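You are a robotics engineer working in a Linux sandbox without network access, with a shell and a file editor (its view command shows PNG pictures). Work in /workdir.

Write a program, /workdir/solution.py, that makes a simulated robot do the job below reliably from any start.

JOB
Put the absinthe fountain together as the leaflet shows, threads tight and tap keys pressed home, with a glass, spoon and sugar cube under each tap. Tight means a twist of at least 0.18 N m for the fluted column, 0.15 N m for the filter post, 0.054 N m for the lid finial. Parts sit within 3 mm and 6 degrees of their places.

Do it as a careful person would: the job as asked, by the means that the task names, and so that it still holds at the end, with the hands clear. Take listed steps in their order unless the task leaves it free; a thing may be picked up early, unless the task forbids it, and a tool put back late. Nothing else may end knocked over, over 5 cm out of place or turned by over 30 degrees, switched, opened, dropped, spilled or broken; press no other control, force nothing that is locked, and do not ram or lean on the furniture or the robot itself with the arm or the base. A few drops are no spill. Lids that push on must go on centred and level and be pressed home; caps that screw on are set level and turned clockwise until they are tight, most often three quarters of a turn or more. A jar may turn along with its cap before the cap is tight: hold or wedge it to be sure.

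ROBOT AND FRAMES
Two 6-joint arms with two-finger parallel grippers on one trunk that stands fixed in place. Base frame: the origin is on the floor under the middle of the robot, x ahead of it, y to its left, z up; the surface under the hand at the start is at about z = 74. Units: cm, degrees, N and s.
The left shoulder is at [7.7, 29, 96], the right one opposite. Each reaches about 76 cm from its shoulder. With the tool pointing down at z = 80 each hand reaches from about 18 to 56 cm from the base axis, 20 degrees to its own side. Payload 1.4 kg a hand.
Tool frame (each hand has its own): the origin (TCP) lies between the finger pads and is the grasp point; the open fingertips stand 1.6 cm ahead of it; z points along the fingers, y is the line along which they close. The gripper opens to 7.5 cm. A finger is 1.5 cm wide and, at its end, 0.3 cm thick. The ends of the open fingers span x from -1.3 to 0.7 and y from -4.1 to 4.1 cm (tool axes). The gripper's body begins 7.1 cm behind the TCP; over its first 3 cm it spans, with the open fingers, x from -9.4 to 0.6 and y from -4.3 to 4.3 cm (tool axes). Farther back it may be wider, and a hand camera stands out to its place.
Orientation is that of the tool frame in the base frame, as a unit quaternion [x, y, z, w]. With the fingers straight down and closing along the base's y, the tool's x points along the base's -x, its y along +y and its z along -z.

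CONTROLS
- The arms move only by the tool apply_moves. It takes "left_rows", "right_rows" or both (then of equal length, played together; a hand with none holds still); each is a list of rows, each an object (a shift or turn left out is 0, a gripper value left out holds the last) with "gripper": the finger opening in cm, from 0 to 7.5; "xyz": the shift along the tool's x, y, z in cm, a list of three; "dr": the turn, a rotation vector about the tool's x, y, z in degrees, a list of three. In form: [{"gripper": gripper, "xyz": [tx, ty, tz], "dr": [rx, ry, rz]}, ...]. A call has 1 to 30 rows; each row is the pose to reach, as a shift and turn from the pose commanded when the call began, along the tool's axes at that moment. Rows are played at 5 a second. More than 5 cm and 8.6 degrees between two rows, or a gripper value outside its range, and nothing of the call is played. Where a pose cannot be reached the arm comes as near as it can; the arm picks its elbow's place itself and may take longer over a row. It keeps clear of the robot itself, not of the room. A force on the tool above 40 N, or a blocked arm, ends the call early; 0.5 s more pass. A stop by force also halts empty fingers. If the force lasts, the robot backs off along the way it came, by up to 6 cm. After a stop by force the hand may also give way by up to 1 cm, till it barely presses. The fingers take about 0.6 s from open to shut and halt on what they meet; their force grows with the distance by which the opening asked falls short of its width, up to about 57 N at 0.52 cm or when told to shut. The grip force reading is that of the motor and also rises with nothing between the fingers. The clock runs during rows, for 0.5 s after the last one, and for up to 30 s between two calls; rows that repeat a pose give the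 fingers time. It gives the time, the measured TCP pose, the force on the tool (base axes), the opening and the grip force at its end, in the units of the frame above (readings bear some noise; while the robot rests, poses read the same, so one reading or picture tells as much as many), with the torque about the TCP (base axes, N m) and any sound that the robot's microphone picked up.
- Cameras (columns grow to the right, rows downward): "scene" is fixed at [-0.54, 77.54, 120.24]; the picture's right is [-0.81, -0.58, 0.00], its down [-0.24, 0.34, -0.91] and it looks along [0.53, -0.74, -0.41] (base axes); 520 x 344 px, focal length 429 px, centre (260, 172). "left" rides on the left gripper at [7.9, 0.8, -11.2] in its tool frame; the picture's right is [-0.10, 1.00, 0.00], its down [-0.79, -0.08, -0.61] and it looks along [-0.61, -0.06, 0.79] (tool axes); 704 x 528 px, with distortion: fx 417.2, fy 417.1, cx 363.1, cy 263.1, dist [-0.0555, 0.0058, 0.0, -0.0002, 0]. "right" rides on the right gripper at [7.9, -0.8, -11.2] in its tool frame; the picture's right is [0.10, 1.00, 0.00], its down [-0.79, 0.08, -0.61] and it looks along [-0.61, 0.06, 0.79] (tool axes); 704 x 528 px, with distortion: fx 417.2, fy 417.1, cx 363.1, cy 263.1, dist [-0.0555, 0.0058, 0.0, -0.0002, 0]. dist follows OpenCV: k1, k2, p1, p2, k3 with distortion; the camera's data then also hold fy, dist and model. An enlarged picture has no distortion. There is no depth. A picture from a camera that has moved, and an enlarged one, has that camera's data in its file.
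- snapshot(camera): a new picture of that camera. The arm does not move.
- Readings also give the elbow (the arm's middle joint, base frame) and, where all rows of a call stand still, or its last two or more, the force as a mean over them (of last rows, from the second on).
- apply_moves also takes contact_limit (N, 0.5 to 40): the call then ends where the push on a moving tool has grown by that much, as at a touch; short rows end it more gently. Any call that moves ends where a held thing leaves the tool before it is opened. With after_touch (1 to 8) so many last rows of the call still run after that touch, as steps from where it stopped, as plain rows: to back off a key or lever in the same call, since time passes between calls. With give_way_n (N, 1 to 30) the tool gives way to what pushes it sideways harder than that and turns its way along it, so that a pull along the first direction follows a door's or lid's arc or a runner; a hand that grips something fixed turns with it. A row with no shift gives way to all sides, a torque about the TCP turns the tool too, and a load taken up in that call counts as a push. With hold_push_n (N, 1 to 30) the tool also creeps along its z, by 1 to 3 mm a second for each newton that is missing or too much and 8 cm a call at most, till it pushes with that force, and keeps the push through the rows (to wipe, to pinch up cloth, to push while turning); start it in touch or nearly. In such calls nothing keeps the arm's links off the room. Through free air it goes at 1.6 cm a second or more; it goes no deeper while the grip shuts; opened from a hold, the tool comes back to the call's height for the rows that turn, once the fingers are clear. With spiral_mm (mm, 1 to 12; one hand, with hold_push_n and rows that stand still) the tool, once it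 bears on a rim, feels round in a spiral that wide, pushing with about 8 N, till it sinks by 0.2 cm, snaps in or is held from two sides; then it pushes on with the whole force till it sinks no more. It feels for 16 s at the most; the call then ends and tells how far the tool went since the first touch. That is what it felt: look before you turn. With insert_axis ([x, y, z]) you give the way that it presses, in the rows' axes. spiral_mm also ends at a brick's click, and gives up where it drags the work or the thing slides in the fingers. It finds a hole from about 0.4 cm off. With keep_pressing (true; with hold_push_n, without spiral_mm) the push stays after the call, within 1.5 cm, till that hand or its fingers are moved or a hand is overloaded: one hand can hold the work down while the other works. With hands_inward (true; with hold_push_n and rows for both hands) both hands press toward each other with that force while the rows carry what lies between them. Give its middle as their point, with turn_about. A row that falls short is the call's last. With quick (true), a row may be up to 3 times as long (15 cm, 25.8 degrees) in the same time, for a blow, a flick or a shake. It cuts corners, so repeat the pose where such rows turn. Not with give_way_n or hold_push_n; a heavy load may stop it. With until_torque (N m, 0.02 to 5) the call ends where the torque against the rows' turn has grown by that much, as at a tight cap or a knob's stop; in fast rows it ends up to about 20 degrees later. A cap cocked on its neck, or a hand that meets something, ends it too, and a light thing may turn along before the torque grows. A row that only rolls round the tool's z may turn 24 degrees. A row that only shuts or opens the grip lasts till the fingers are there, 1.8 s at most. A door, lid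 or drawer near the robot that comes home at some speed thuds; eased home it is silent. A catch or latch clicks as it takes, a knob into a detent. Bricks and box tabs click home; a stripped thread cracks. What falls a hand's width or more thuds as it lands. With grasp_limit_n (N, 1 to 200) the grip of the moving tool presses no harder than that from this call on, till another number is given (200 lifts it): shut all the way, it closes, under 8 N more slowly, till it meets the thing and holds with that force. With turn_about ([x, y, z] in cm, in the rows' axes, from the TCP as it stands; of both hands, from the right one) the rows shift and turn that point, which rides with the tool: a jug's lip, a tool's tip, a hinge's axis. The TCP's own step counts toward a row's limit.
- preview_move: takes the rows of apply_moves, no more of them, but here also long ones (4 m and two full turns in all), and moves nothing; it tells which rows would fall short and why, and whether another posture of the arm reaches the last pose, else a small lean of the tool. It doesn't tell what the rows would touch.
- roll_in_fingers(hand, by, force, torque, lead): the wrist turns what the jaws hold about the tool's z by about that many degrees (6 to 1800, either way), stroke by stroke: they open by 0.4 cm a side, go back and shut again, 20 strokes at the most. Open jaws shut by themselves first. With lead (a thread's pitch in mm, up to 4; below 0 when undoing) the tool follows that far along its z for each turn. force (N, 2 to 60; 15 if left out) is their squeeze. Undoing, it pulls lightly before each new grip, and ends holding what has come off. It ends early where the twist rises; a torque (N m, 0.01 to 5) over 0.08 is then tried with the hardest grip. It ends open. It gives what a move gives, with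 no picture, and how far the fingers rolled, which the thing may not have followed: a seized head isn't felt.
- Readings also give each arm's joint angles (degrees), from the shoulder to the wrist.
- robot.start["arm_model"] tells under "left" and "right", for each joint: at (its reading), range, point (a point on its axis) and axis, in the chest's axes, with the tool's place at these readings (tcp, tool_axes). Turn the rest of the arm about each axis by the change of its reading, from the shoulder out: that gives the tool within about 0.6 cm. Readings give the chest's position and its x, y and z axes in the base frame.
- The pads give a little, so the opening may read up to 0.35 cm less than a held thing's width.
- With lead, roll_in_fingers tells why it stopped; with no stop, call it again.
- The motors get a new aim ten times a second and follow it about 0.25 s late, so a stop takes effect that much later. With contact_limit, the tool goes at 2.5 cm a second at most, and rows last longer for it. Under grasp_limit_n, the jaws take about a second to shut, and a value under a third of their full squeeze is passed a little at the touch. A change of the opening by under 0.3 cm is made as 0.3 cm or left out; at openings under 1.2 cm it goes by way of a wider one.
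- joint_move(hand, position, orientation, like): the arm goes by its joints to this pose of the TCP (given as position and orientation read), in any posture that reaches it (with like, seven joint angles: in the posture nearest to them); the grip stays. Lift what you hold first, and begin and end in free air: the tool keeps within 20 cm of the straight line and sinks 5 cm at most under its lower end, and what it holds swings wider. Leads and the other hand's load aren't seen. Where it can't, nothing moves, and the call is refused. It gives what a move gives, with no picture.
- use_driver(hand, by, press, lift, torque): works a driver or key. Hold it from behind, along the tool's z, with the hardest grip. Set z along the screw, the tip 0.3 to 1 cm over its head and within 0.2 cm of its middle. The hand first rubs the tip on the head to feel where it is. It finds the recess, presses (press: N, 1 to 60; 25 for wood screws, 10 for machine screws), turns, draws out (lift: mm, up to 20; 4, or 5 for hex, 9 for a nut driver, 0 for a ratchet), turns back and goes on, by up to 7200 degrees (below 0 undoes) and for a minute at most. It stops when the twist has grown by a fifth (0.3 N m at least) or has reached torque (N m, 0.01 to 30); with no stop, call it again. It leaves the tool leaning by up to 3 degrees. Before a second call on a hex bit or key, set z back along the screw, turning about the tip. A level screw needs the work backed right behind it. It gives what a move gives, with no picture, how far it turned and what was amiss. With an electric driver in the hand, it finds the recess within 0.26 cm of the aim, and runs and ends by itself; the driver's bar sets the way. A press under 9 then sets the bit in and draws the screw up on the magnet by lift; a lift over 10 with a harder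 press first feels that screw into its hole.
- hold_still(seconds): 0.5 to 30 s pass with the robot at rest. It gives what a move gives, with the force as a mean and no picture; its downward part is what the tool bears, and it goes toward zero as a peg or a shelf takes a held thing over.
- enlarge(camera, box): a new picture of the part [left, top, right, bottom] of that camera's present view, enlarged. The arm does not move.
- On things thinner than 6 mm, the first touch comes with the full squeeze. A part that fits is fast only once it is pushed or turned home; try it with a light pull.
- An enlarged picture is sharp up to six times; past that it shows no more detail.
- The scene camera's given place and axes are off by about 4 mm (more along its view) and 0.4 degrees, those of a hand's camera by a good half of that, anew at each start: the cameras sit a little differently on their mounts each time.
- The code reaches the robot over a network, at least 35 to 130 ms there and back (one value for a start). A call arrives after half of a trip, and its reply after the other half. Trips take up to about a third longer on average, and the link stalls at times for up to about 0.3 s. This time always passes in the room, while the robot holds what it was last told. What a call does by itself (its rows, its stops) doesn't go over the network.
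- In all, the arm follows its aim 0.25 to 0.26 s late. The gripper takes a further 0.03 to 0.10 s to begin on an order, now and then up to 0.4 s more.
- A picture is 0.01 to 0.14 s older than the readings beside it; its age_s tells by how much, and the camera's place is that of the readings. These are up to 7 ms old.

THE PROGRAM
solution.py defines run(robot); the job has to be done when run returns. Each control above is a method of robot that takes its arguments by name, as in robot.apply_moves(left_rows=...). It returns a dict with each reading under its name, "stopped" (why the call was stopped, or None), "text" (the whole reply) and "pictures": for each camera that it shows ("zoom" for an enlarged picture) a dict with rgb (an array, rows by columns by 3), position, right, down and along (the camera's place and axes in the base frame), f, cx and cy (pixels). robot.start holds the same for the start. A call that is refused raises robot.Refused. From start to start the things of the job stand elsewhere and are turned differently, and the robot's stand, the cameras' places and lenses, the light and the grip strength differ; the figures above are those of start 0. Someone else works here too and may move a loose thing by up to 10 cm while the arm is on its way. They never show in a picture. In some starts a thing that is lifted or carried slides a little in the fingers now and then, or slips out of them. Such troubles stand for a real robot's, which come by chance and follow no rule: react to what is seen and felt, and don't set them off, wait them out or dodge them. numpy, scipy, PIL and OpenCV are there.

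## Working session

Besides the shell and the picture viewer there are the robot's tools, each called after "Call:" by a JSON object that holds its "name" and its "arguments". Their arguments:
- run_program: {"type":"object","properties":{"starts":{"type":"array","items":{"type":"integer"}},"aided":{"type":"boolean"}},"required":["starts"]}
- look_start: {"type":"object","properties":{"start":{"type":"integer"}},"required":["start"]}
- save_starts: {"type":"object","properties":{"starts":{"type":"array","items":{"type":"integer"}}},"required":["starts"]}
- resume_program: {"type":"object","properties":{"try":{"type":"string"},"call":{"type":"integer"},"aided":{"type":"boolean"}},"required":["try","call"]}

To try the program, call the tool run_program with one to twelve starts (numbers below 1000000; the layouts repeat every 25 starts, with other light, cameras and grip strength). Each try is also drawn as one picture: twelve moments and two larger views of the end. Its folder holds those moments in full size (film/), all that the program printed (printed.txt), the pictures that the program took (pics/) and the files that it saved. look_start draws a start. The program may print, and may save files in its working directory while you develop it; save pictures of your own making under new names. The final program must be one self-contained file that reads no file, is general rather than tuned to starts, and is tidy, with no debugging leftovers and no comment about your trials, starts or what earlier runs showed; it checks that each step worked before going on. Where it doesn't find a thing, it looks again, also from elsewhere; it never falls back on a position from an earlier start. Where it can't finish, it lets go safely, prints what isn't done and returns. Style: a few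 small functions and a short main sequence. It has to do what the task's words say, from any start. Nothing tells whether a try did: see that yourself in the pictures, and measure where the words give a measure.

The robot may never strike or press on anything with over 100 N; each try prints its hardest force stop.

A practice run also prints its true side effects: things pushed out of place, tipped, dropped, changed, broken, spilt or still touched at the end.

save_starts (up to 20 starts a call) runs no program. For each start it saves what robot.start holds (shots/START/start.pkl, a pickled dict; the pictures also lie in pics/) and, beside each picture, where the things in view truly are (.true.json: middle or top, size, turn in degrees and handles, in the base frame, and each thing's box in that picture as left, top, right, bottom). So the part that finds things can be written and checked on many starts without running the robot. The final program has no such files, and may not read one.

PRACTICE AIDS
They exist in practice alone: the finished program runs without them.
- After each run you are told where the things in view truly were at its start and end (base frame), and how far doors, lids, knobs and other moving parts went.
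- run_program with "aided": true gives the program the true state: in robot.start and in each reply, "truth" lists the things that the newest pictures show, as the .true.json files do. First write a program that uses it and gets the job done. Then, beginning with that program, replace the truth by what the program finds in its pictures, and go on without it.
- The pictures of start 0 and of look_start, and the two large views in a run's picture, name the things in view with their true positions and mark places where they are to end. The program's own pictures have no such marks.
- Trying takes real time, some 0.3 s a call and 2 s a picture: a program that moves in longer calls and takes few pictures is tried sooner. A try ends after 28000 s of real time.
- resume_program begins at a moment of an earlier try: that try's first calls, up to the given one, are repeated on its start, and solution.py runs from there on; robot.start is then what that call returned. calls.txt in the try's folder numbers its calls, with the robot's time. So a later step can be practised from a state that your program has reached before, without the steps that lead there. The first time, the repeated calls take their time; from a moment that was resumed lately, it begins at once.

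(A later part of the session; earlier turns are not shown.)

```bash
cd /workdir; cat src/d_filter.py src/e_vision.py src/g_world.py
```

```text
# ---------------------------------------------------------------- what the robot believes

class Filter:
    """The joint uncertainty of all estimates. Each member owns some numbers and corrects itself."""

    def __init__(self):
        self.members, self.cov = [], np.zeros((0, 0))

    def add(self, member, spread):
        n = len(self.cov)
        member.slots = np.arange(n, n + len(spread))
        self.members.append(member)
        self.cov = np.pad(self.cov, (0, len(spread)))
        self.reset(member.slots, spread)

    def reset(self, slots, spread):
        """Forgets what was known of some numbers; spread holds deviations or a covariance."""
        self.cov[slots, :] = self.cov[:, slots] = 0
        self.cov[np.ix_(slots, slots)] = np.diag(np.square(spread)) if np.ndim(spread) == 1 else spread

    def loosen(self, slots, spread):
        self.cov[slots, slots] += np.square(spread)

    def relative(self, body, base):
        """body's pose in base's axes, and how its twist depends on the filter's numbers."""
        T, H = body.pose, np.zeros((6, len(self.cov)))
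        for member, sign in ((body, 1), (base, -1)):
            while member is not None:
                H[:, member.slots] += sign * member.jacobian()
                member = member.parent
        return (T if base is None else inv(base.pose) @ T), adjoint(inv(T)) @ H

    def update(self, H, weight, pull):
        """Takes in a measurement of H's twist, given as an information matrix and vector."""
        PH = self.cov @ H.T
        gain = PH @ np.linalg.inv(np.eye(len(H)) + weight @ H @ PH)
        self.cov -= gain @ weight @ PH.T
        self.cov = (self.cov + self.cov.T) / 2
        step = gain @ pull
        for member in self.members:
            member.correct(step[member.slots])


class Body:
    """A part or a camera, at a pose relative to what carries it."""

    def __init__(self, belief, kind, local, spread, parent=None):
        self.belief, self.kind, self.shape = belief, kind, SHAPES.get(kind)
        self.local, self.parent = local, parent
        belief.add(self, spread)

    @property
    def pose(self):
        return self.local if self.parent is None else self.parent.pose @ self.local

    @property
    def position(self):
        return self.pose[:3, 3]

    def jacobian(self):
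        return adjoint(self.pose)

    def correct(self, step):
        self.local = self.local @ twist(step)

    def doubt(self, spread):
        """The covariance of its twist for turns round its middle and shifts, given in its parent's axes."""
        A = adjoint(pose(self.shape.middle) @ moved(inv(self.local), 0))
        if self.shape.round:
            A[2] = 0
        return A @ np.diag(np.square(spread)) @ A.T

    def put(self, parent, local, spread):
        """From now on it rides on parent, about there."""
        self.parent, self.local = parent, local
        self.belief.reset(self.slots, self.doubt(spread))

    def loosen(self, spread):
        self.belief.cov[np.ix_(self.slots, self.slots)] += self.doubt(spread)

    def hand_over(self, parent):
        """From now on it rides on parent, where it is believed to be."""
        self.local, H = self.belief.relative(self, parent)
        self.parent, F = parent, np.eye(len(self.belief.cov))
        F[self.slots] = H
        self.belief.cov = F @ self.belief.cov @ F.T


class Joints:
    """An arm's true posture, and so its tool's pose: the readings plus fixed offsets, sag and play."""

    OFFSETS = np.array([0.6, 0.5, 0.5, 3.5, 3.5, 3.5])
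    PLAY = np.array([0.06, 0.04, 0.04, 0.07, 0.1, 0.1])
    SAG = np.array([0, 0.045, 0.035, 0.28, 0.6, 0.5])
    BACKLASH = np.array([0.1, 0, 0, 0, 0, 0])

    def __init__(self, belief, side, shoulder):
        self.belief, self.side, self.parent = belief, side, shoulder
        self.offsets, self.play, self.lag, self.read = np.zeros(6), np.zeros(6), np.zeros(6), HOME_ANGLES
        belief.add(self, np.r_[self.OFFSETS, self.PLAY])

    def sense(self, read, torques=0):
        """Takes new readings. The play of a joint is forgotten as far as it has moved."""
        kept, slots = np.exp(-abs(read - self.read) / 4), self.slots[6:]
        self.belief.cov[slots, :] *= kept[:, None]
        self.belief.cov[:, slots] *= kept
        self.belief.loosen(slots, self.PLAY * np.sqrt(1 - kept ** 2))
        self.lag = np.clip(self.lag + self.read - read, -self.BACKLASH, self.BACKLASH)
        self.read, self.play, self.torques = read, self.play * kept, torques
        self.sag = self.sag_at(read)
        self.correct(np.zeros(12))

    def sag_at(self, q):
        return self.SAG * (gravity_torques(self.side, q) + self.torques)

    def correct(self, step):
        self.offsets, self.play = self.offsets + step[:6], self.play + step[6:]
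        self.angles = self.read + self.offsets + self.sag + self.play + self.lag
        self.frames = links(self.side, self.angles)

    def reading_for(self, q):
        """What the joints will read when they truly stand at q."""
        return q - self.offsets - self.sag_at(q) - self.play * np.exp(-abs(q - self.angles) / 4) - self.lag

    @property
    def pose(self):
        return self.parent.pose @ self.frames[-1] @ HOME_TOOL

    def jacobian(self):
        points, axes = joint_lines(self.side, self.frames)
        return adjoint(self.parent.pose) @ np.tile(np.r_[axes.T, np.radians(np.cross(points, axes)).T], 2)


# ---------------------------------------------------------------- fitting models to pictures

class Picture:
    """A picture with its lens; camera is the body that took it."""

    def __init__(self, data, camera):
        self.rgb, self.camera, self.f = data["rgb"], camera, data["f"]
        self.centre, self.warp = np.array([data["cx"], data["cy"]]) - 0.5, data.get("dist", (0, 0))[:2]
        self.size, self.slopes = np.array(self.rgb.shape[1::-1]), None

    def project(self, points):
        """Pixels of points given in the camera's axes."""
        xy = points[..., :2] / np.maximum(points[..., 2:], 0.01)
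        r2 = np.minimum((xy * xy).sum(-1, keepdims=True), 2)
        return xy * (1 + self.warp[0] * r2 + self.warp[1] * r2 * r2) * self.f + self.centre

    def rays(self, pixels):
        seen = xy = (np.asarray(pixels, float) - self.centre) / self.f
        for _ in range(5):
            r2 = (xy * xy).sum(-1, keepdims=True)
            xy = seen / (1 + self.warp[0] * r2 + self.warp[1] * r2 * r2)
        return np.concatenate([xy, np.ones_like(xy[..., :1])], -1)

    def inside(self, pixels, margin=3):
        return ((pixels > margin) & (pixels < self.size - 1 - margin)).all(-1)

    def find_slopes(self, image=None, blur=0.9):
        image = np.log(self.rgb + np.float32(25)) if image is None else image
        image = cv2.GaussianBlur(image, (0, 0), blur)
        self.slopes = [cv2.Sobel(image, cv2.CV_32F, *d) for d in ((1, 0), (0, 1))]
        self.grain = 0.02 + 2 * np.median(np.hypot(*[s[::4, ::4] for s in self.slopes]))

    def edge_strength(self, pixels, normals, offsets):
        """For each pixel and offset along its normal: how clear an edge runs across, from 0 to 1."""
        if self.slopes is None:
            self.find_slopes()
        across, lengthwise = 0, 0
        nx, ny = normals.astype(np.float32).T[:, :, None, None]
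        for shift in (-1.5, 0, 1.5):
            at = ((pixels + shift * normals[:, ::-1] * (1, -1))[:, None] + normals[:, None] * offsets[:, None])
            gx, gy = (np.atleast_3d(cv2.remap(s, at.astype(np.float32), None, cv2.INTER_LINEAR)) for s in self.slopes)
            across, lengthwise = across + gx * nx + gy * ny, lengthwise + gy * nx - gx * ny
        across, lengthwise = (np.sqrt((x * x).mean(-1)) / 3 for x in (across, lengthwise))
        return np.maximum(across - lengthwise, 0) / (across + self.grain), across


def visible_edges(picture, shape, T, blockers):
    """The shape's edges at T (camera axes): pixels, normals, and how a twist moves them across."""
    points, runs = shape.edges(inv(T)[:3, 3])
    seen = apply(T, points)
    keep = picture.inside(picture.project(seen)) & (seen[:, 2] > 3)
    for other, there in blockers:
        back = inv(there)
        keep[keep] = ~other.hides(apply(back, seen[keep]), back[:3, 3])
    points, runs, seen = points[keep], runs[keep], seen[keep]
    pixels = picture.project(seen)
    slopes = np.stack([picture.project(seen + 0.01 * axis) - pixels for axis in T[:3, :3].T], -1) / 0.01
    normals = unit(np.einsum("nij,nj->ni", slopes, runs))[:, ::-1] * (1, -1)
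    shifts = np.einsum("ni,nij->nj", normals, slopes)
    return pixels, normals, np.c_[np.radians(np.cross(points, shifts)), shifts]


def best_twist(table, offsets, J, start, cov):
    """Searches the likely twists for the one that lays most model edges on picture edges."""
    values, vectors = np.linalg.eigh(cov)
    root = vectors * np.sqrt(np.maximum(values, 1e-12))
    rows, pitch = np.arange(len(J)), offsets[1] - offsets[0]
    best = np.linalg.solve(root, start)[None]
    reach = np.sqrt(((J @ root) ** 2).sum(1).mean())
    for width, count in ((1.2, 700), (0.45, 300), (0.2, 200), (0.08, 150)):
        soft = cv2.GaussianBlur(table, (0, 1), max(0.6, 0.15 * width * reach / pitch))
        tries = np.r_[best, best[RNG.integers(len(best), size=count)] + width * RNG.normal(size=(count, 6))]
        columns = np.clip(((tries @ root.T - start) @ J.T - offsets[0]) / pitch + 0.5, 0, len(offsets) - 1)
        gain = (soft[rows, columns.astype(int)].mean(1) - soft.mean()) * np.exp(-0.02 * (tries ** 2).sum(1))
        best = tries[np.argsort(-gain)[:4]]
    return root @ best[0]


class Fit:
    """Fits a shape that is expected at T (camera axes), with covariance cov of its twist."""

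    def __init__(self, picture, shape, T, cov, blockers=(), rounds=3):
        self.pose, self.twist, self.score, self.count = T, np.zeros(6), 0.0, 0
        depth = max(apply(T, shape.middle)[2], 5)
        tight = max(0.6, 0.018 * picture.f / depth)
        prior = np.linalg.inv(cov + 1e-8 * np.eye(6))
        for step in range(rounds):
            pixels, normals, J = visible_edges(picture, shape, self.pose, blockers)
            self.count = len(J)
            if self.count < 12:
                self.count = self.score = 0
                return
            doubt = np.sqrt(((J @ cov) * J).sum(1).mean())
            reach = 5 * tight + min(110, 3.5 * doubt * (1, 0.15, 0)[min(step, 2)])
            offsets = np.linspace(-reach, reach, 2 * int(min(reach / 0.7, 45)) + 1)
            table, raw = picture.edge_strength(pixels, normals, offsets)
            start = self.twist
            if step < 2 and doubt > tight * (1, 6)[step]:
                self.twist = best_twist(table, offsets, J, start, cov if step == 0 else cov * 0.03 + np.outer(start, start))
            self.settle(table, raw, offsets, J, start, prior, tight)
            self.pose = T @ twist(self.twist)
        floor = np.diag(np.square([0.25, 0.25, 0.25, 0, 0, 0]))
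        sight = unit(inv(self.pose)[:3, 3] - shape.middle)
        floor[3:, 3:] = (0.012 + 0.15 * depth / picture.f) ** 2 * np.eye(3) + (0.008 * depth) ** 2 * np.outer(sight, sight)
        floor = adjoint(pose(shape.middle)) @ floor @ adjoint(pose(shape.middle)).T
        damping = np.linalg.inv(np.eye(6) + self.weight @ floor)
        self.weight, self.pull = damping @ self.weight, damping @ self.pull

    def settle(self, table, raw, offsets, J, start, prior, tight):
        """Draws the model's edges to the nearest clear ridges of the table."""
        left, mid, right = raw[:, :-2], raw[:, 1:-1], raw[:, 2:]
        pitch = offsets[1] - offsets[0]
        ridges = offsets[1:-1] + pitch * np.clip((left - right) / (2 * (left + right - 2 * mid) - 1e-9), -0.5, 0.5)
        clear = table[:, 1:-1] ** 2 * ((mid > left) & (mid >= right))
        for width in max(tight, pitch * 0.6) * np.array([2.5, 1.8, 1.3, 1, 1, 1]):
            share = clear * np.exp(-0.5 * ((ridges - (J @ (self.twist - start))[:, None]) / width) ** 2)
            total = share.sum(1)
            goal = (share * ridges).sum(1) / (total + 1e-9) + J @ start
            trust = total / (total + 0.12)
            weighted = J.T * trust * min(1, 40 / len(J)) / tight ** 2
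            self.weight, self.pull = weighted @ J, weighted @ goal
            self.twist = np.linalg.solve(self.weight + prior, self.pull)
        self.score = float(trust.mean())


# ---------------------------------------------------------------- the robot's picture of the world

WEIGHTS = {"foot": 1.8, "column": 1.8, "knop": 0.2, "crosspiece": 1.7, "bowl": 2.0, "post": 0.7, "lid": 1.5, "finial": 0.5,
           "key": 0.2, "saucer": 0.8, "glass": 1.3, "spoon": 0.2}
# Tool poses (x, y, z, yaw, pitch, roll) from which the left hand's camera covers its half of the table.
SURVEY = [(44, 4, 100, 0, 70, 25), (28, -4, 100, -60, 80, -25), (20, 4, 100, 30, 90, 0), (36, 14, 106, -10, 58, -15),
          (44, 28, 100, 0, 60, 25), (48, 28, 104, -30, 70, -25), (44, 28, 100, 60, 80, -25), (36, 28, 100, 60, 88, -25),
          (20, 36, 100, -30, 80, 0), (32, 44, 100, -75, 88, -25)]
PARKED = (24, 42, 103, 20, 78, 0)
UNSEEN = Shape(bulk=[box((17, 90), (-60, 60), (0, 20), 50)], step=2.5)


def mirrored(side, x, y, z, yaw, pitch, roll):
    return aimed((x, side * y, z), side * yaw, pitch, side * roll)


class World:
    """The arms, the cameras and the things on the table."""

    def __init__(self, robot):
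        self.robot, self.belief, self.things = robot, Filter(), []
        self.arms = [Arm(self, "left", 1), Arm(self, "right", -1)]
        self.scene = Body(self.belief, "scene", camera_pose(robot.start["pictures"]["scene"]), [0.4] * 5 + [0.6])
        for camera in [self.scene] + [arm.camera for arm in self.arms]:
            camera.lens = Picture(robot.start["pictures"][camera.kind], camera)
        self.unseen = Body(self.belief, "unseen", rise(TABLE), np.zeros(6))
        self.unseen.shape = UNSEEN

    def take(self, camera, box=None):
        """A new picture, enlarged if a box is given."""
        reply = self.robot.enlarge(camera=camera.kind, box=box) if box else self.robot.snapshot(camera=camera.kind)
        picture = Picture(next(iter(reply["pictures"].values())), camera)
        picture.postures = [(arm.tool.read, arm.opening) for arm in self.arms]
        return picture

    def wake(self):
        """Lifts the hands from where they start, and shuts them."""
        for arm in self.arms:
            arm.follow(np.linspace(arm.tool.angles, arm.tool.angles - (0, 11, 0, 0, 0, 0), 4), opening=0)

    def park(self, arm):
        goal = mirrored(arm.side, *PARKED)
        if norm(untwist(inv(goal) @ arm.tool.pose)) > 4:
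            arm.travel(goal, None if arm.held else 0)

    def survey(self, spot=None):
        """Pictures from both hands of the whole table, or of the part round a spot."""
        pictures = []
        self.things.append(self.unseen)
        try:
            for arm in sorted(self.arms, key=lambda a: a.side * a.tool.pose[1, 3]):
                self.park(arm.other)
                for T in [mirrored(arm.side, *view) for view in SURVEY]:
                    seen = None if spot is None else apply(inv(T @ arm.camera.local), spot)
                    if spot is None or (norm(seen) < 55 and arm.camera.lens.inside(arm.camera.lens.project(seen), -60)):
                        with contextlib.suppress(Failed):
                            arm.travel(T)
                            pictures.append(self.take(arm.camera))
        finally:
            self.things.remove(self.unseen)
        return pictures

    def blockers(self, camera, thing=None):
        """What may hide something from a camera, in its axes."""
        back = inv(camera.pose)
        solids = [(t.shape, t.pose) for t in self.things if t is not thing]
        for arm in self.arms:
            solids += arm.bodywork()[:3 if arm.camera is camera else None]
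        return [(shape, back @ T) for shape, T in solids]

    def measure(self, picture, thing, least=0.33, shape=None):
        """Fits a thing in a picture and, if that is convincing, corrects the estimates. Gives the fit."""
        T, H = self.belief.relative(thing, picture.camera)
        cov = H @ self.belief.cov @ H.T
        fit = Fit(picture, shape or thing.shape, T, cov, self.blockers(picture.camera, thing))
        fit.used = fit.score > least
        if fit.used:
            self.belief.update(H, fit.weight, fit.pull)
        return fit

    def shown(self, camera, points, thing=None):
        """Where some points are in a camera's view; those outside it or hidden by an arm are left out."""
        seen = apply(inv(camera.pose), points)
        keep = camera.lens.inside(camera.lens.project(seen)) & (seen[:, 2] > 3)
        for shape, T in self.blockers(camera)[len(self.things):]:
            keep[keep] = ~shape.hides(apply(inv(T), seen[keep]), inv(T)[:3, 3])
        return camera.lens.project(seen[keep]), seen[keep, 2]

    def look(self, cameras, things, focus, margin=0.8):
        """Measures things in enlarged pictures of the room round some points. Gives each thing's best score."""
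        scores = dict.fromkeys(things, 0.0)
        for camera in cameras:
            pixels, depths = self.shown(camera, focus)
            if len(pixels) > 0.2 * len(focus):
                size = camera.lens.size
                share = np.clip(((np.ptp(pixels, axis=0) + 2 * margin * camera.lens.f / depths.mean()) / size).max(), 0.14, 1)
                corner = np.clip((pixels.min(0) + pixels.max(0) - share * size) / 2, 0, size * (1 - share))
                picture = self.take(camera, [int(v) for v in np.r_[corner, corner + share * size]])
                for thing in things:
                    scores[thing] = max(scores[thing], self.measure(picture, thing).score)
        return scores

    def recall(self, postures):
        """Lets the arms' models stand as they stood for an earlier picture."""
        for arm, (read, opening) in zip(self.arms, postures):
            arm.tool.sense(read)
            arm.opening = opening

    def place(self, picture):
        """Notes where a picture was taken from, and which of it the arms leave free."""
        self.recall(picture.postures)
        picture.pose, picture.free = picture.camera.pose, np.ones(picture.size[::-1], np.uint8)
        for arm in self.arms:
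            for shape, T in arm.bodywork()[:3 if arm.camera is picture.camera else None]:
                for solid in shape.solids:
                    corners = apply(inv(picture.pose) @ T, solid.hull.points)
                    if corners[:, 2].min() > 0.5:
                        outline = cv2.convexHull(picture.project(corners).astype(np.int32))
                        cv2.fillConvexPoly(picture.free, outline, 0)
        picture.free = cv2.erode(picture.free, np.ones((13, 13)), borderValue=0)
```

```bash
cd /workdir; cat src/f_motion.py src/r_job.py
```

```text
# ---------------------------------------------------------------- moving the arms

STIFFNESS = np.radians([80, 78, 80, 11, 10, 10])  # N m per degree
DEAD_BAND = np.array([0.12, 0.4, 0.22, 0.17, 0.18, 0.19])
SLAB = box((-20, 16), (-45, 45), (70, 85.6), 50)
MOUNT = Shape(bulk=[rod((0, 0, -10), (0, 0, 4), 4.6)], step=1.5)
WIDE = 7.5


def camera_pose(data):
    T = pose(data["position"])
    T[:3, :3] = Rotation.from_matrix(np.c_[data["right"], data["down"], data["along"]]).as_matrix()
    return T


class Arm:
    """One arm. Its methods take true poses and joint angles, and make up for the arm's errors."""

    def __init__(self, world, name, side):
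        self.world, self.name, self.side = world, name, side
        start, belief = world.robot.start, world.belief
        self.origin = pose((6, 30 * side, 96))
        self.shoulder = Body(belief, "shoulder", self.origin, [0.5, 0.8, 0.5, 1.2, 0.8, 0.6])
        self.tool = Joints(belief, side, self.shoulder)
        self.held, self.hold, self.bias, self.squeeze = None, None, np.zeros(6), 200
        self.sense(start)
        self.command = self.tool.read
        mount = inv(self.origin @ forward(side, self.command)) @ camera_pose(start["pictures"][name])
        self.camera = Body(belief, name, mount, [0.25, 0.25, 0.25, 0.12, 0.12, 0.12], self.tool)

    @property
    def other(self):
        return next(arm for arm in self.world.arms if arm is not self)

    def sense(self, reply):
        q = np.delete(reply[self.name + "_joint angles"], 2)
        miss = reply[self.name + "_position"] - (self.origin @ forward(self.side, q))[:3, 3]
        q = q + np.degrees(np.linalg.pinv(levers(self.side, q).T) @ miss)
        self.opening = reply[self.name + "_grip_width"]
        self.tool.sense(q, -self.torques(q, 0))

    def torques(self, q, push):
        """The joint torques that bear the held thing and push down with that force."""
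        if self.held is None:
            return levers(self.side, q) @ UP * -push / 100
        centre = apply(self.held.local, self.held.shape.middle)
        return levers(self.side, q, centre) @ UP * (WEIGHTS.get(self.held.kind, 0) - push) / 100

    def postures(self, poses):
        return inverse(self.side, inv(self.shoulder.pose) @ poses)

    def solve(self, T):
        """The joint angles for a tool pose, or None if it is out of reach."""
        q = self.postures(T)
        return q if self.slack(q) > 0 else None

    def slack(self, q):
        """How many degrees are left to the nearest joint limit or singular posture."""
        q = q - self.tool.offsets
        return np.nan_to_num(np.minimum(q - LIMITS[:, 0], LIMITS[:, 1] - q).min(-1), nan=-99)

    def pose_at(self, q):
        return self.shoulder.pose @ forward(self.side, q)

    def bodywork(self, q=None):
        """The arm's shapes, and where they are now or in another posture."""
        frames = self.shoulder.pose @ (self.tool.frames if q is None else links(self.side, q))
        T = frames[-1] @ HOME_TOOL
        return ([(FINGERS[s], T @ pose((0, s * self.opening / 2, 0))) for s in (1, -1)] + [(PALM, T), (STALK, T)]
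                + [(shape, frames[k]) for k, shape in LINKS.items()])

    def play(self, commands, opening=None, **options):
        """Sends joint commands as rows, with more rows between those that lie far apart."""
        rows, last = [], self.command
        for q in commands:
            step = untwist(inv(forward(self.side, last)) @ forward(self.side, q))
            rows += list(np.linspace(last, q, int(max(norm(step[:3]) / 7.5, norm(step[3:]) / 4.4)) + 2)[1:])
            last = q
        grip = {} if opening is None else {"gripper": float(np.clip(opening, 0, WIDE))}
        for chunk in np.array_split(rows, (len(rows) + 29) // 30):
            steps = [untwist(inv(forward(self.side, self.command)) @ forward(self.side, q)) for q in chunk]
            reply = self.world.robot.apply_moves(
                **{self.name + "_rows": [{"xyz": list(s[3:]), "dr": list(s[:3]), **grip} for s in steps]}, **options)
            for arm in self.world.arms:
                arm.sense(reply)
            self.command = self.tool.read if reply["stopped"] else chunk[-1]
            if reply["stopped"]:
                raise Failed(reply["stopped"])
        return reply

    def follow(self, path, push=0, opening=None, grip_first=False, **options):
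        """Goes through true joint angles. The commands lead by the joints' friction and by the load."""
        commands, last, lead = [self.command] * grip_first, self.tool.angles, np.zeros(6)
        for q, force in zip(path, np.broadcast_to(push, len(path))):
            lead, last = np.clip(lead + (q - last) * 2.5, -DEAD_BAND, DEAD_BAND), q
            commands.append(self.tool.reading_for(q) + lead + self.bias + self.torques(q, force) / STIFFNESS)
        return self.play(commands, opening, **options)

    def line(self, start, goal, step=1.0):
        """Joint angles along the straight way between two poses, or None."""
        turn, shift = turn_of(inv(start) @ goal), goal[:3, 3] - start[:3, 3]
        n = int(max(norm(shift), norm(turn) / 4) / step) + 1
        path = [self.solve(moved(start @ pose(turn=turn * t), start[:3, 3] + shift * t)) for t in np.arange(1, n + 1) / n]
        return None if any(q is None for q in path) else path

    def slide(self, goal, step=1.0, push=0, **options):
        """Goes straight to a pose nearby."""
        path = self.line(self.tool.pose, goal, step)
        if path is None:
            raise Failed("a place is out of reach")
        return self.follow(path + path[-1:], push, **options)

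    def glide(self, goal, step=1.0):
        """Goes straight to a pose in free air."""
        self.slide(goal, step)
        self.trim(self.solve(goal))

    def trim(self, wanted):
        """Learns from what a move in free air has left over."""
        error = wanted - self.tool.angles
        self.bias = np.clip(self.bias + error - 0.7 * np.clip(error, -0.3, 0.3), -5, 5)

    def settle(self, goal, point=(0, 0, 0), near=0.07, tries=5):
        """Corrects the pose in free air till a point of the tool is where it should be."""
        for _ in range(tries):
            miss = apply(goal, point) - apply(self.tool.pose, point)
            if norm(miss * (1, 1, 0.5)) < near and norm(turn_of(inv(goal) @ self.tool.pose)) < 0.7:
                return
            self.glide(goal)

    def grip(self, opening, squeeze=None, rows=2):
        self.squeeze = squeeze or self.squeeze
        self.play([self.command] * rows, opening, grasp_limit_n=self.squeeze)

    def travel(self, goal, opening=None, speed=4.0):
        """Goes to a pose by a way that keeps clear of everything."""
        space = Space(self, opening)
        out, rest = space.route(goal, speed)
        if out and len(space.openings) > 1:
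            self.follow(out)
            out = []
        self.follow(out + rest + rest[-1:], opening=opening)
        self.trim(rest[-1])


class Space:
    """What one arm has to keep clear of: the things, and the other arm in some postures (None: as it stands)."""

    def __init__(self, arm, opening=None, touching=(), postures=(None,), ignoring=()):
        self.arm = arm
        things = [t for t in arm.world.things if t is not arm.held and t not in ignoring]
        other = [apply(T, shape.cloud) for q in postures for shape, T in arm.other.bodywork(q)]
        other += [apply(a.shoulder.pose, MOUNT.cloud) for a in arm.world.arms]
        self.trees = [cKDTree(np.concatenate([apply(t.pose, t.shape.cloud) for t in things if t not in spared] + other),
                              balanced_tree=False, compact_nodes=False) for spared in (touching, ())]
        self.openings = [arm.opening] + ([] if opening is None or abs(opening - arm.opening) < 0.3 else [opening])
        self.load = np.zeros((0, 4))
        if arm.held:
            self.load = np.pad(apply(arm.held.local, thinned(arm.held.shape.cloud, 0.6)), ((0, 0), (0, 1)))

    def room(self, q, openings=None):
        """The least distance to anything, up to 5 cm. The fingers and their load may meet what they are to touch."""
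        arm = self.arm
        frames = arm.shoulder.pose @ links(arm.side, q)
        T, widths = frames[-1] @ HOME_TOOL, openings or self.openings
        if arm.held and arm.held.kind == "glass" and lean(T @ arm.held.local) > 25:
            return -1
        fingers = np.concatenate([(FINGER_BALLS + (0, w / 2, 0, 0)) * (1, s, 1, 1) for w in widths for s in (1, -1)])
        room = min(5.0, 0.3 + 5 * (apply(T, fingers[:, :3])[:, 2].min() - TABLE))
        if T[0, 3] < 38 and T[2, 3] < 100:  # the robot guards its own stand by the readings
            hand, read = np.r_[fingers, PALM_BALLS], arm.origin @ forward(arm.side, q - arm.tool.offsets)
            room = min(room, (SLAB.gap(apply(read, hand[:, :3])) - hand[:, 3]).min())
        groups = [(T, fingers), (T, self.load)], [(T, PALM_BALLS)] + [(frames[k], b) for k, b in LINK_BALLS.items()]
        for tree, group, table in zip(self.trees, groups, (TABLE - 1.2, TABLE)):
            points = np.concatenate([apply(T, b[:, :3]) for T, b in group])
            gaps = np.minimum(tree.query(points, eps=0.15, distance_upper_bound=max(room, 0) + 1)[0], SLAB.gap(points) + 0.5)
            room = min(room, (np.minimum(gaps, points[:, 2] - table) - np.concatenate([b[:, 3] for _, b in group])).min())
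        return room

    def walk(self, way, length, need, speed, openings=None):
        """Steps along a way (a function from 0..1 to joint angles), slowly where it is narrow; None if blocked."""
        path, t, step = [], 0.0, 0.5
        while t < 1:
            t = min(1.0, t + step / max(length, 0.01))
            q = way(t)
            room = -1 if q is None else self.room(q, openings)
            if room < need:
                return None
            path.append(q)
            step = np.clip(0.8 * room, 0.6, min(speed, step + 0.25 * speed, 0.7 + 0.5 * length * (1 - t)))
        return path

    def exits(self, T, q, speed, opening):
        """Straight ways out from a pose, each as (cost, path, room at its end)."""
        room = self.room(q, [opening])
        out = [(0, [q], self.room(q))]
        back, level = -T[:3, 2], unit(-T[:3, 2] * (1, 1, 0) + 0.2 * T[:3, 0] * (1, 1, 0))
        shifts = [(UP * h, 0) for h in (3, 7, 12, 19)] + [(d * v, 0) for d in (5, 10) for v in (back, level)]
        for shift, tilt in shifts + [(UP * 10, 14), (UP * 10, 26), (UP * 7 + level * 7, 0)] if out[0][2] < 5 else []:
            turn = np.cross(UP, level) * tilt
            path = self.walk(lambda t: self.arm.solve(moved(pose(turn=t * turn) @ T, T[:3, 3] + t * shift)), norm(shift),
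                             min(room - 0.25, 1) if room > 0.55 else room - 0.15, speed, [opening])
            if path:
                out.append((norm(shift) + tilt / 4, [q] + path, self.room(path[-1])))
        return out

    def sweep(self, stops, need, speed):
        """The way through some postures with all joints turning evenly, or None."""
        path = []
        for a, b in zip(stops, stops[1:]):
            if min(self.room(a + (b - a) * t) for t in (0.5, 0.25, 0.75)) < need:
                return None
        for a, b in zip(stops, stops[1:]):
            poses = [forward(self.arm.side, q) for q in np.linspace(a, b, 5)]
            steps = [untwist(inv(x) @ y) for x, y in zip(poses, poses[1:])]
            length = 4 * max(max(norm(s[3:]), norm(s[:3]) / 1.9) for s in steps)
            part = self.walk(lambda t: a + (b - a) * t, length, need, speed)
            if part is None:
                return None
            path += part
        return path

    def route(self, goal, speed):
        """The way out from where the arm is, and the rest of the way to a pose."""
        arm, end = self.arm, self.arm.solve(goal)
        if end is None or self.room(end, self.openings[-1:]) < 0.1:
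            raise Failed("a place is out of reach")
        pairs = itertools.product(self.exits(arm.tool.pose, arm.tool.angles, speed, self.openings[0]),
                                  self.exits(goal, end, speed, self.openings[-1]))
        pairs = sorted(pairs, key=lambda x: x[0][0] + x[1][0])
        roomy = sorted(pairs, key=lambda x: -min(x[0][2], 3) - min(x[1][2], 3))[:3]
        for need in (2.0, 1.2, 0.7):
            tries = [(a, b, []) for a, b in pairs]
            for a, b in roomy * 12:
                middle = arm.pose_at((a[1][-1] + b[1][-1]) / 2)
                via = arm.solve(pose(RNG.normal((-5, 0, 7), 6)) @ middle)
                tries += [] if via is None else [(a, b, [via])]
            for (_, out, first), (_, home, last), via in tries:
                between = min(first, last) >= need and self.sweep([out[-1], *via, home[-1]], need, speed)
                if between:
                    return out[1:], between + home[-2::-1]
        raise Failed("found no free way")


# ---------------------------------------------------------------- the job

# The leaflet's steps: the part, what it goes on, its height on that, and how far above that the two first meet.
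LEAFLET = [("foot", "plinth", 1.6, 3.4), ("column", "plinth", 3.8, 1.2), ("knop", "column", 10.8, 6.8),
           ("crosspiece", "column", 12.4, 5.2), ("gasket", "column", 15.4, 2.2), ("bowl", "column", 15.9, 1.7),
           ("post", "column", 16.3, 1.3), ("lid", "bowl", 8.4, 0.6), ("finial", "lid", 3.4, 1.0),
           ("key", "crosspiece", 1.8, 1.2), ("saucer", "plinth", 1.3, 0.3), ("glass", "saucer", 0.3, 1.1),
           ("spoon", "glass", 10.5, 0.0), ("sugar", "spoon", 0.2, 0.0)]


def assign_places(world):
    """Gives each part its place, and lists the parts in the leaflet's order; of a pair, the left one comes first."""
    def all_of(kind):
        return sorted((t for t in world.things if t.kind == kind), key=lambda t: -t.position[1])

    world.loose = []
    for kind, base, height, entry in LEAFLET:
        parts, bases = all_of(kind), all_of(base)
        offsets = (10, -10) if len(parts) > len(bases) else (0, 0)
        for part, base, offset in zip(parts, bases * 2, offsets):
            part.place = Place(base, pose((offset, 0, height), (0, 0, 90 * (kind == "spoon"))), entry)
            world.loose.append(part)
```

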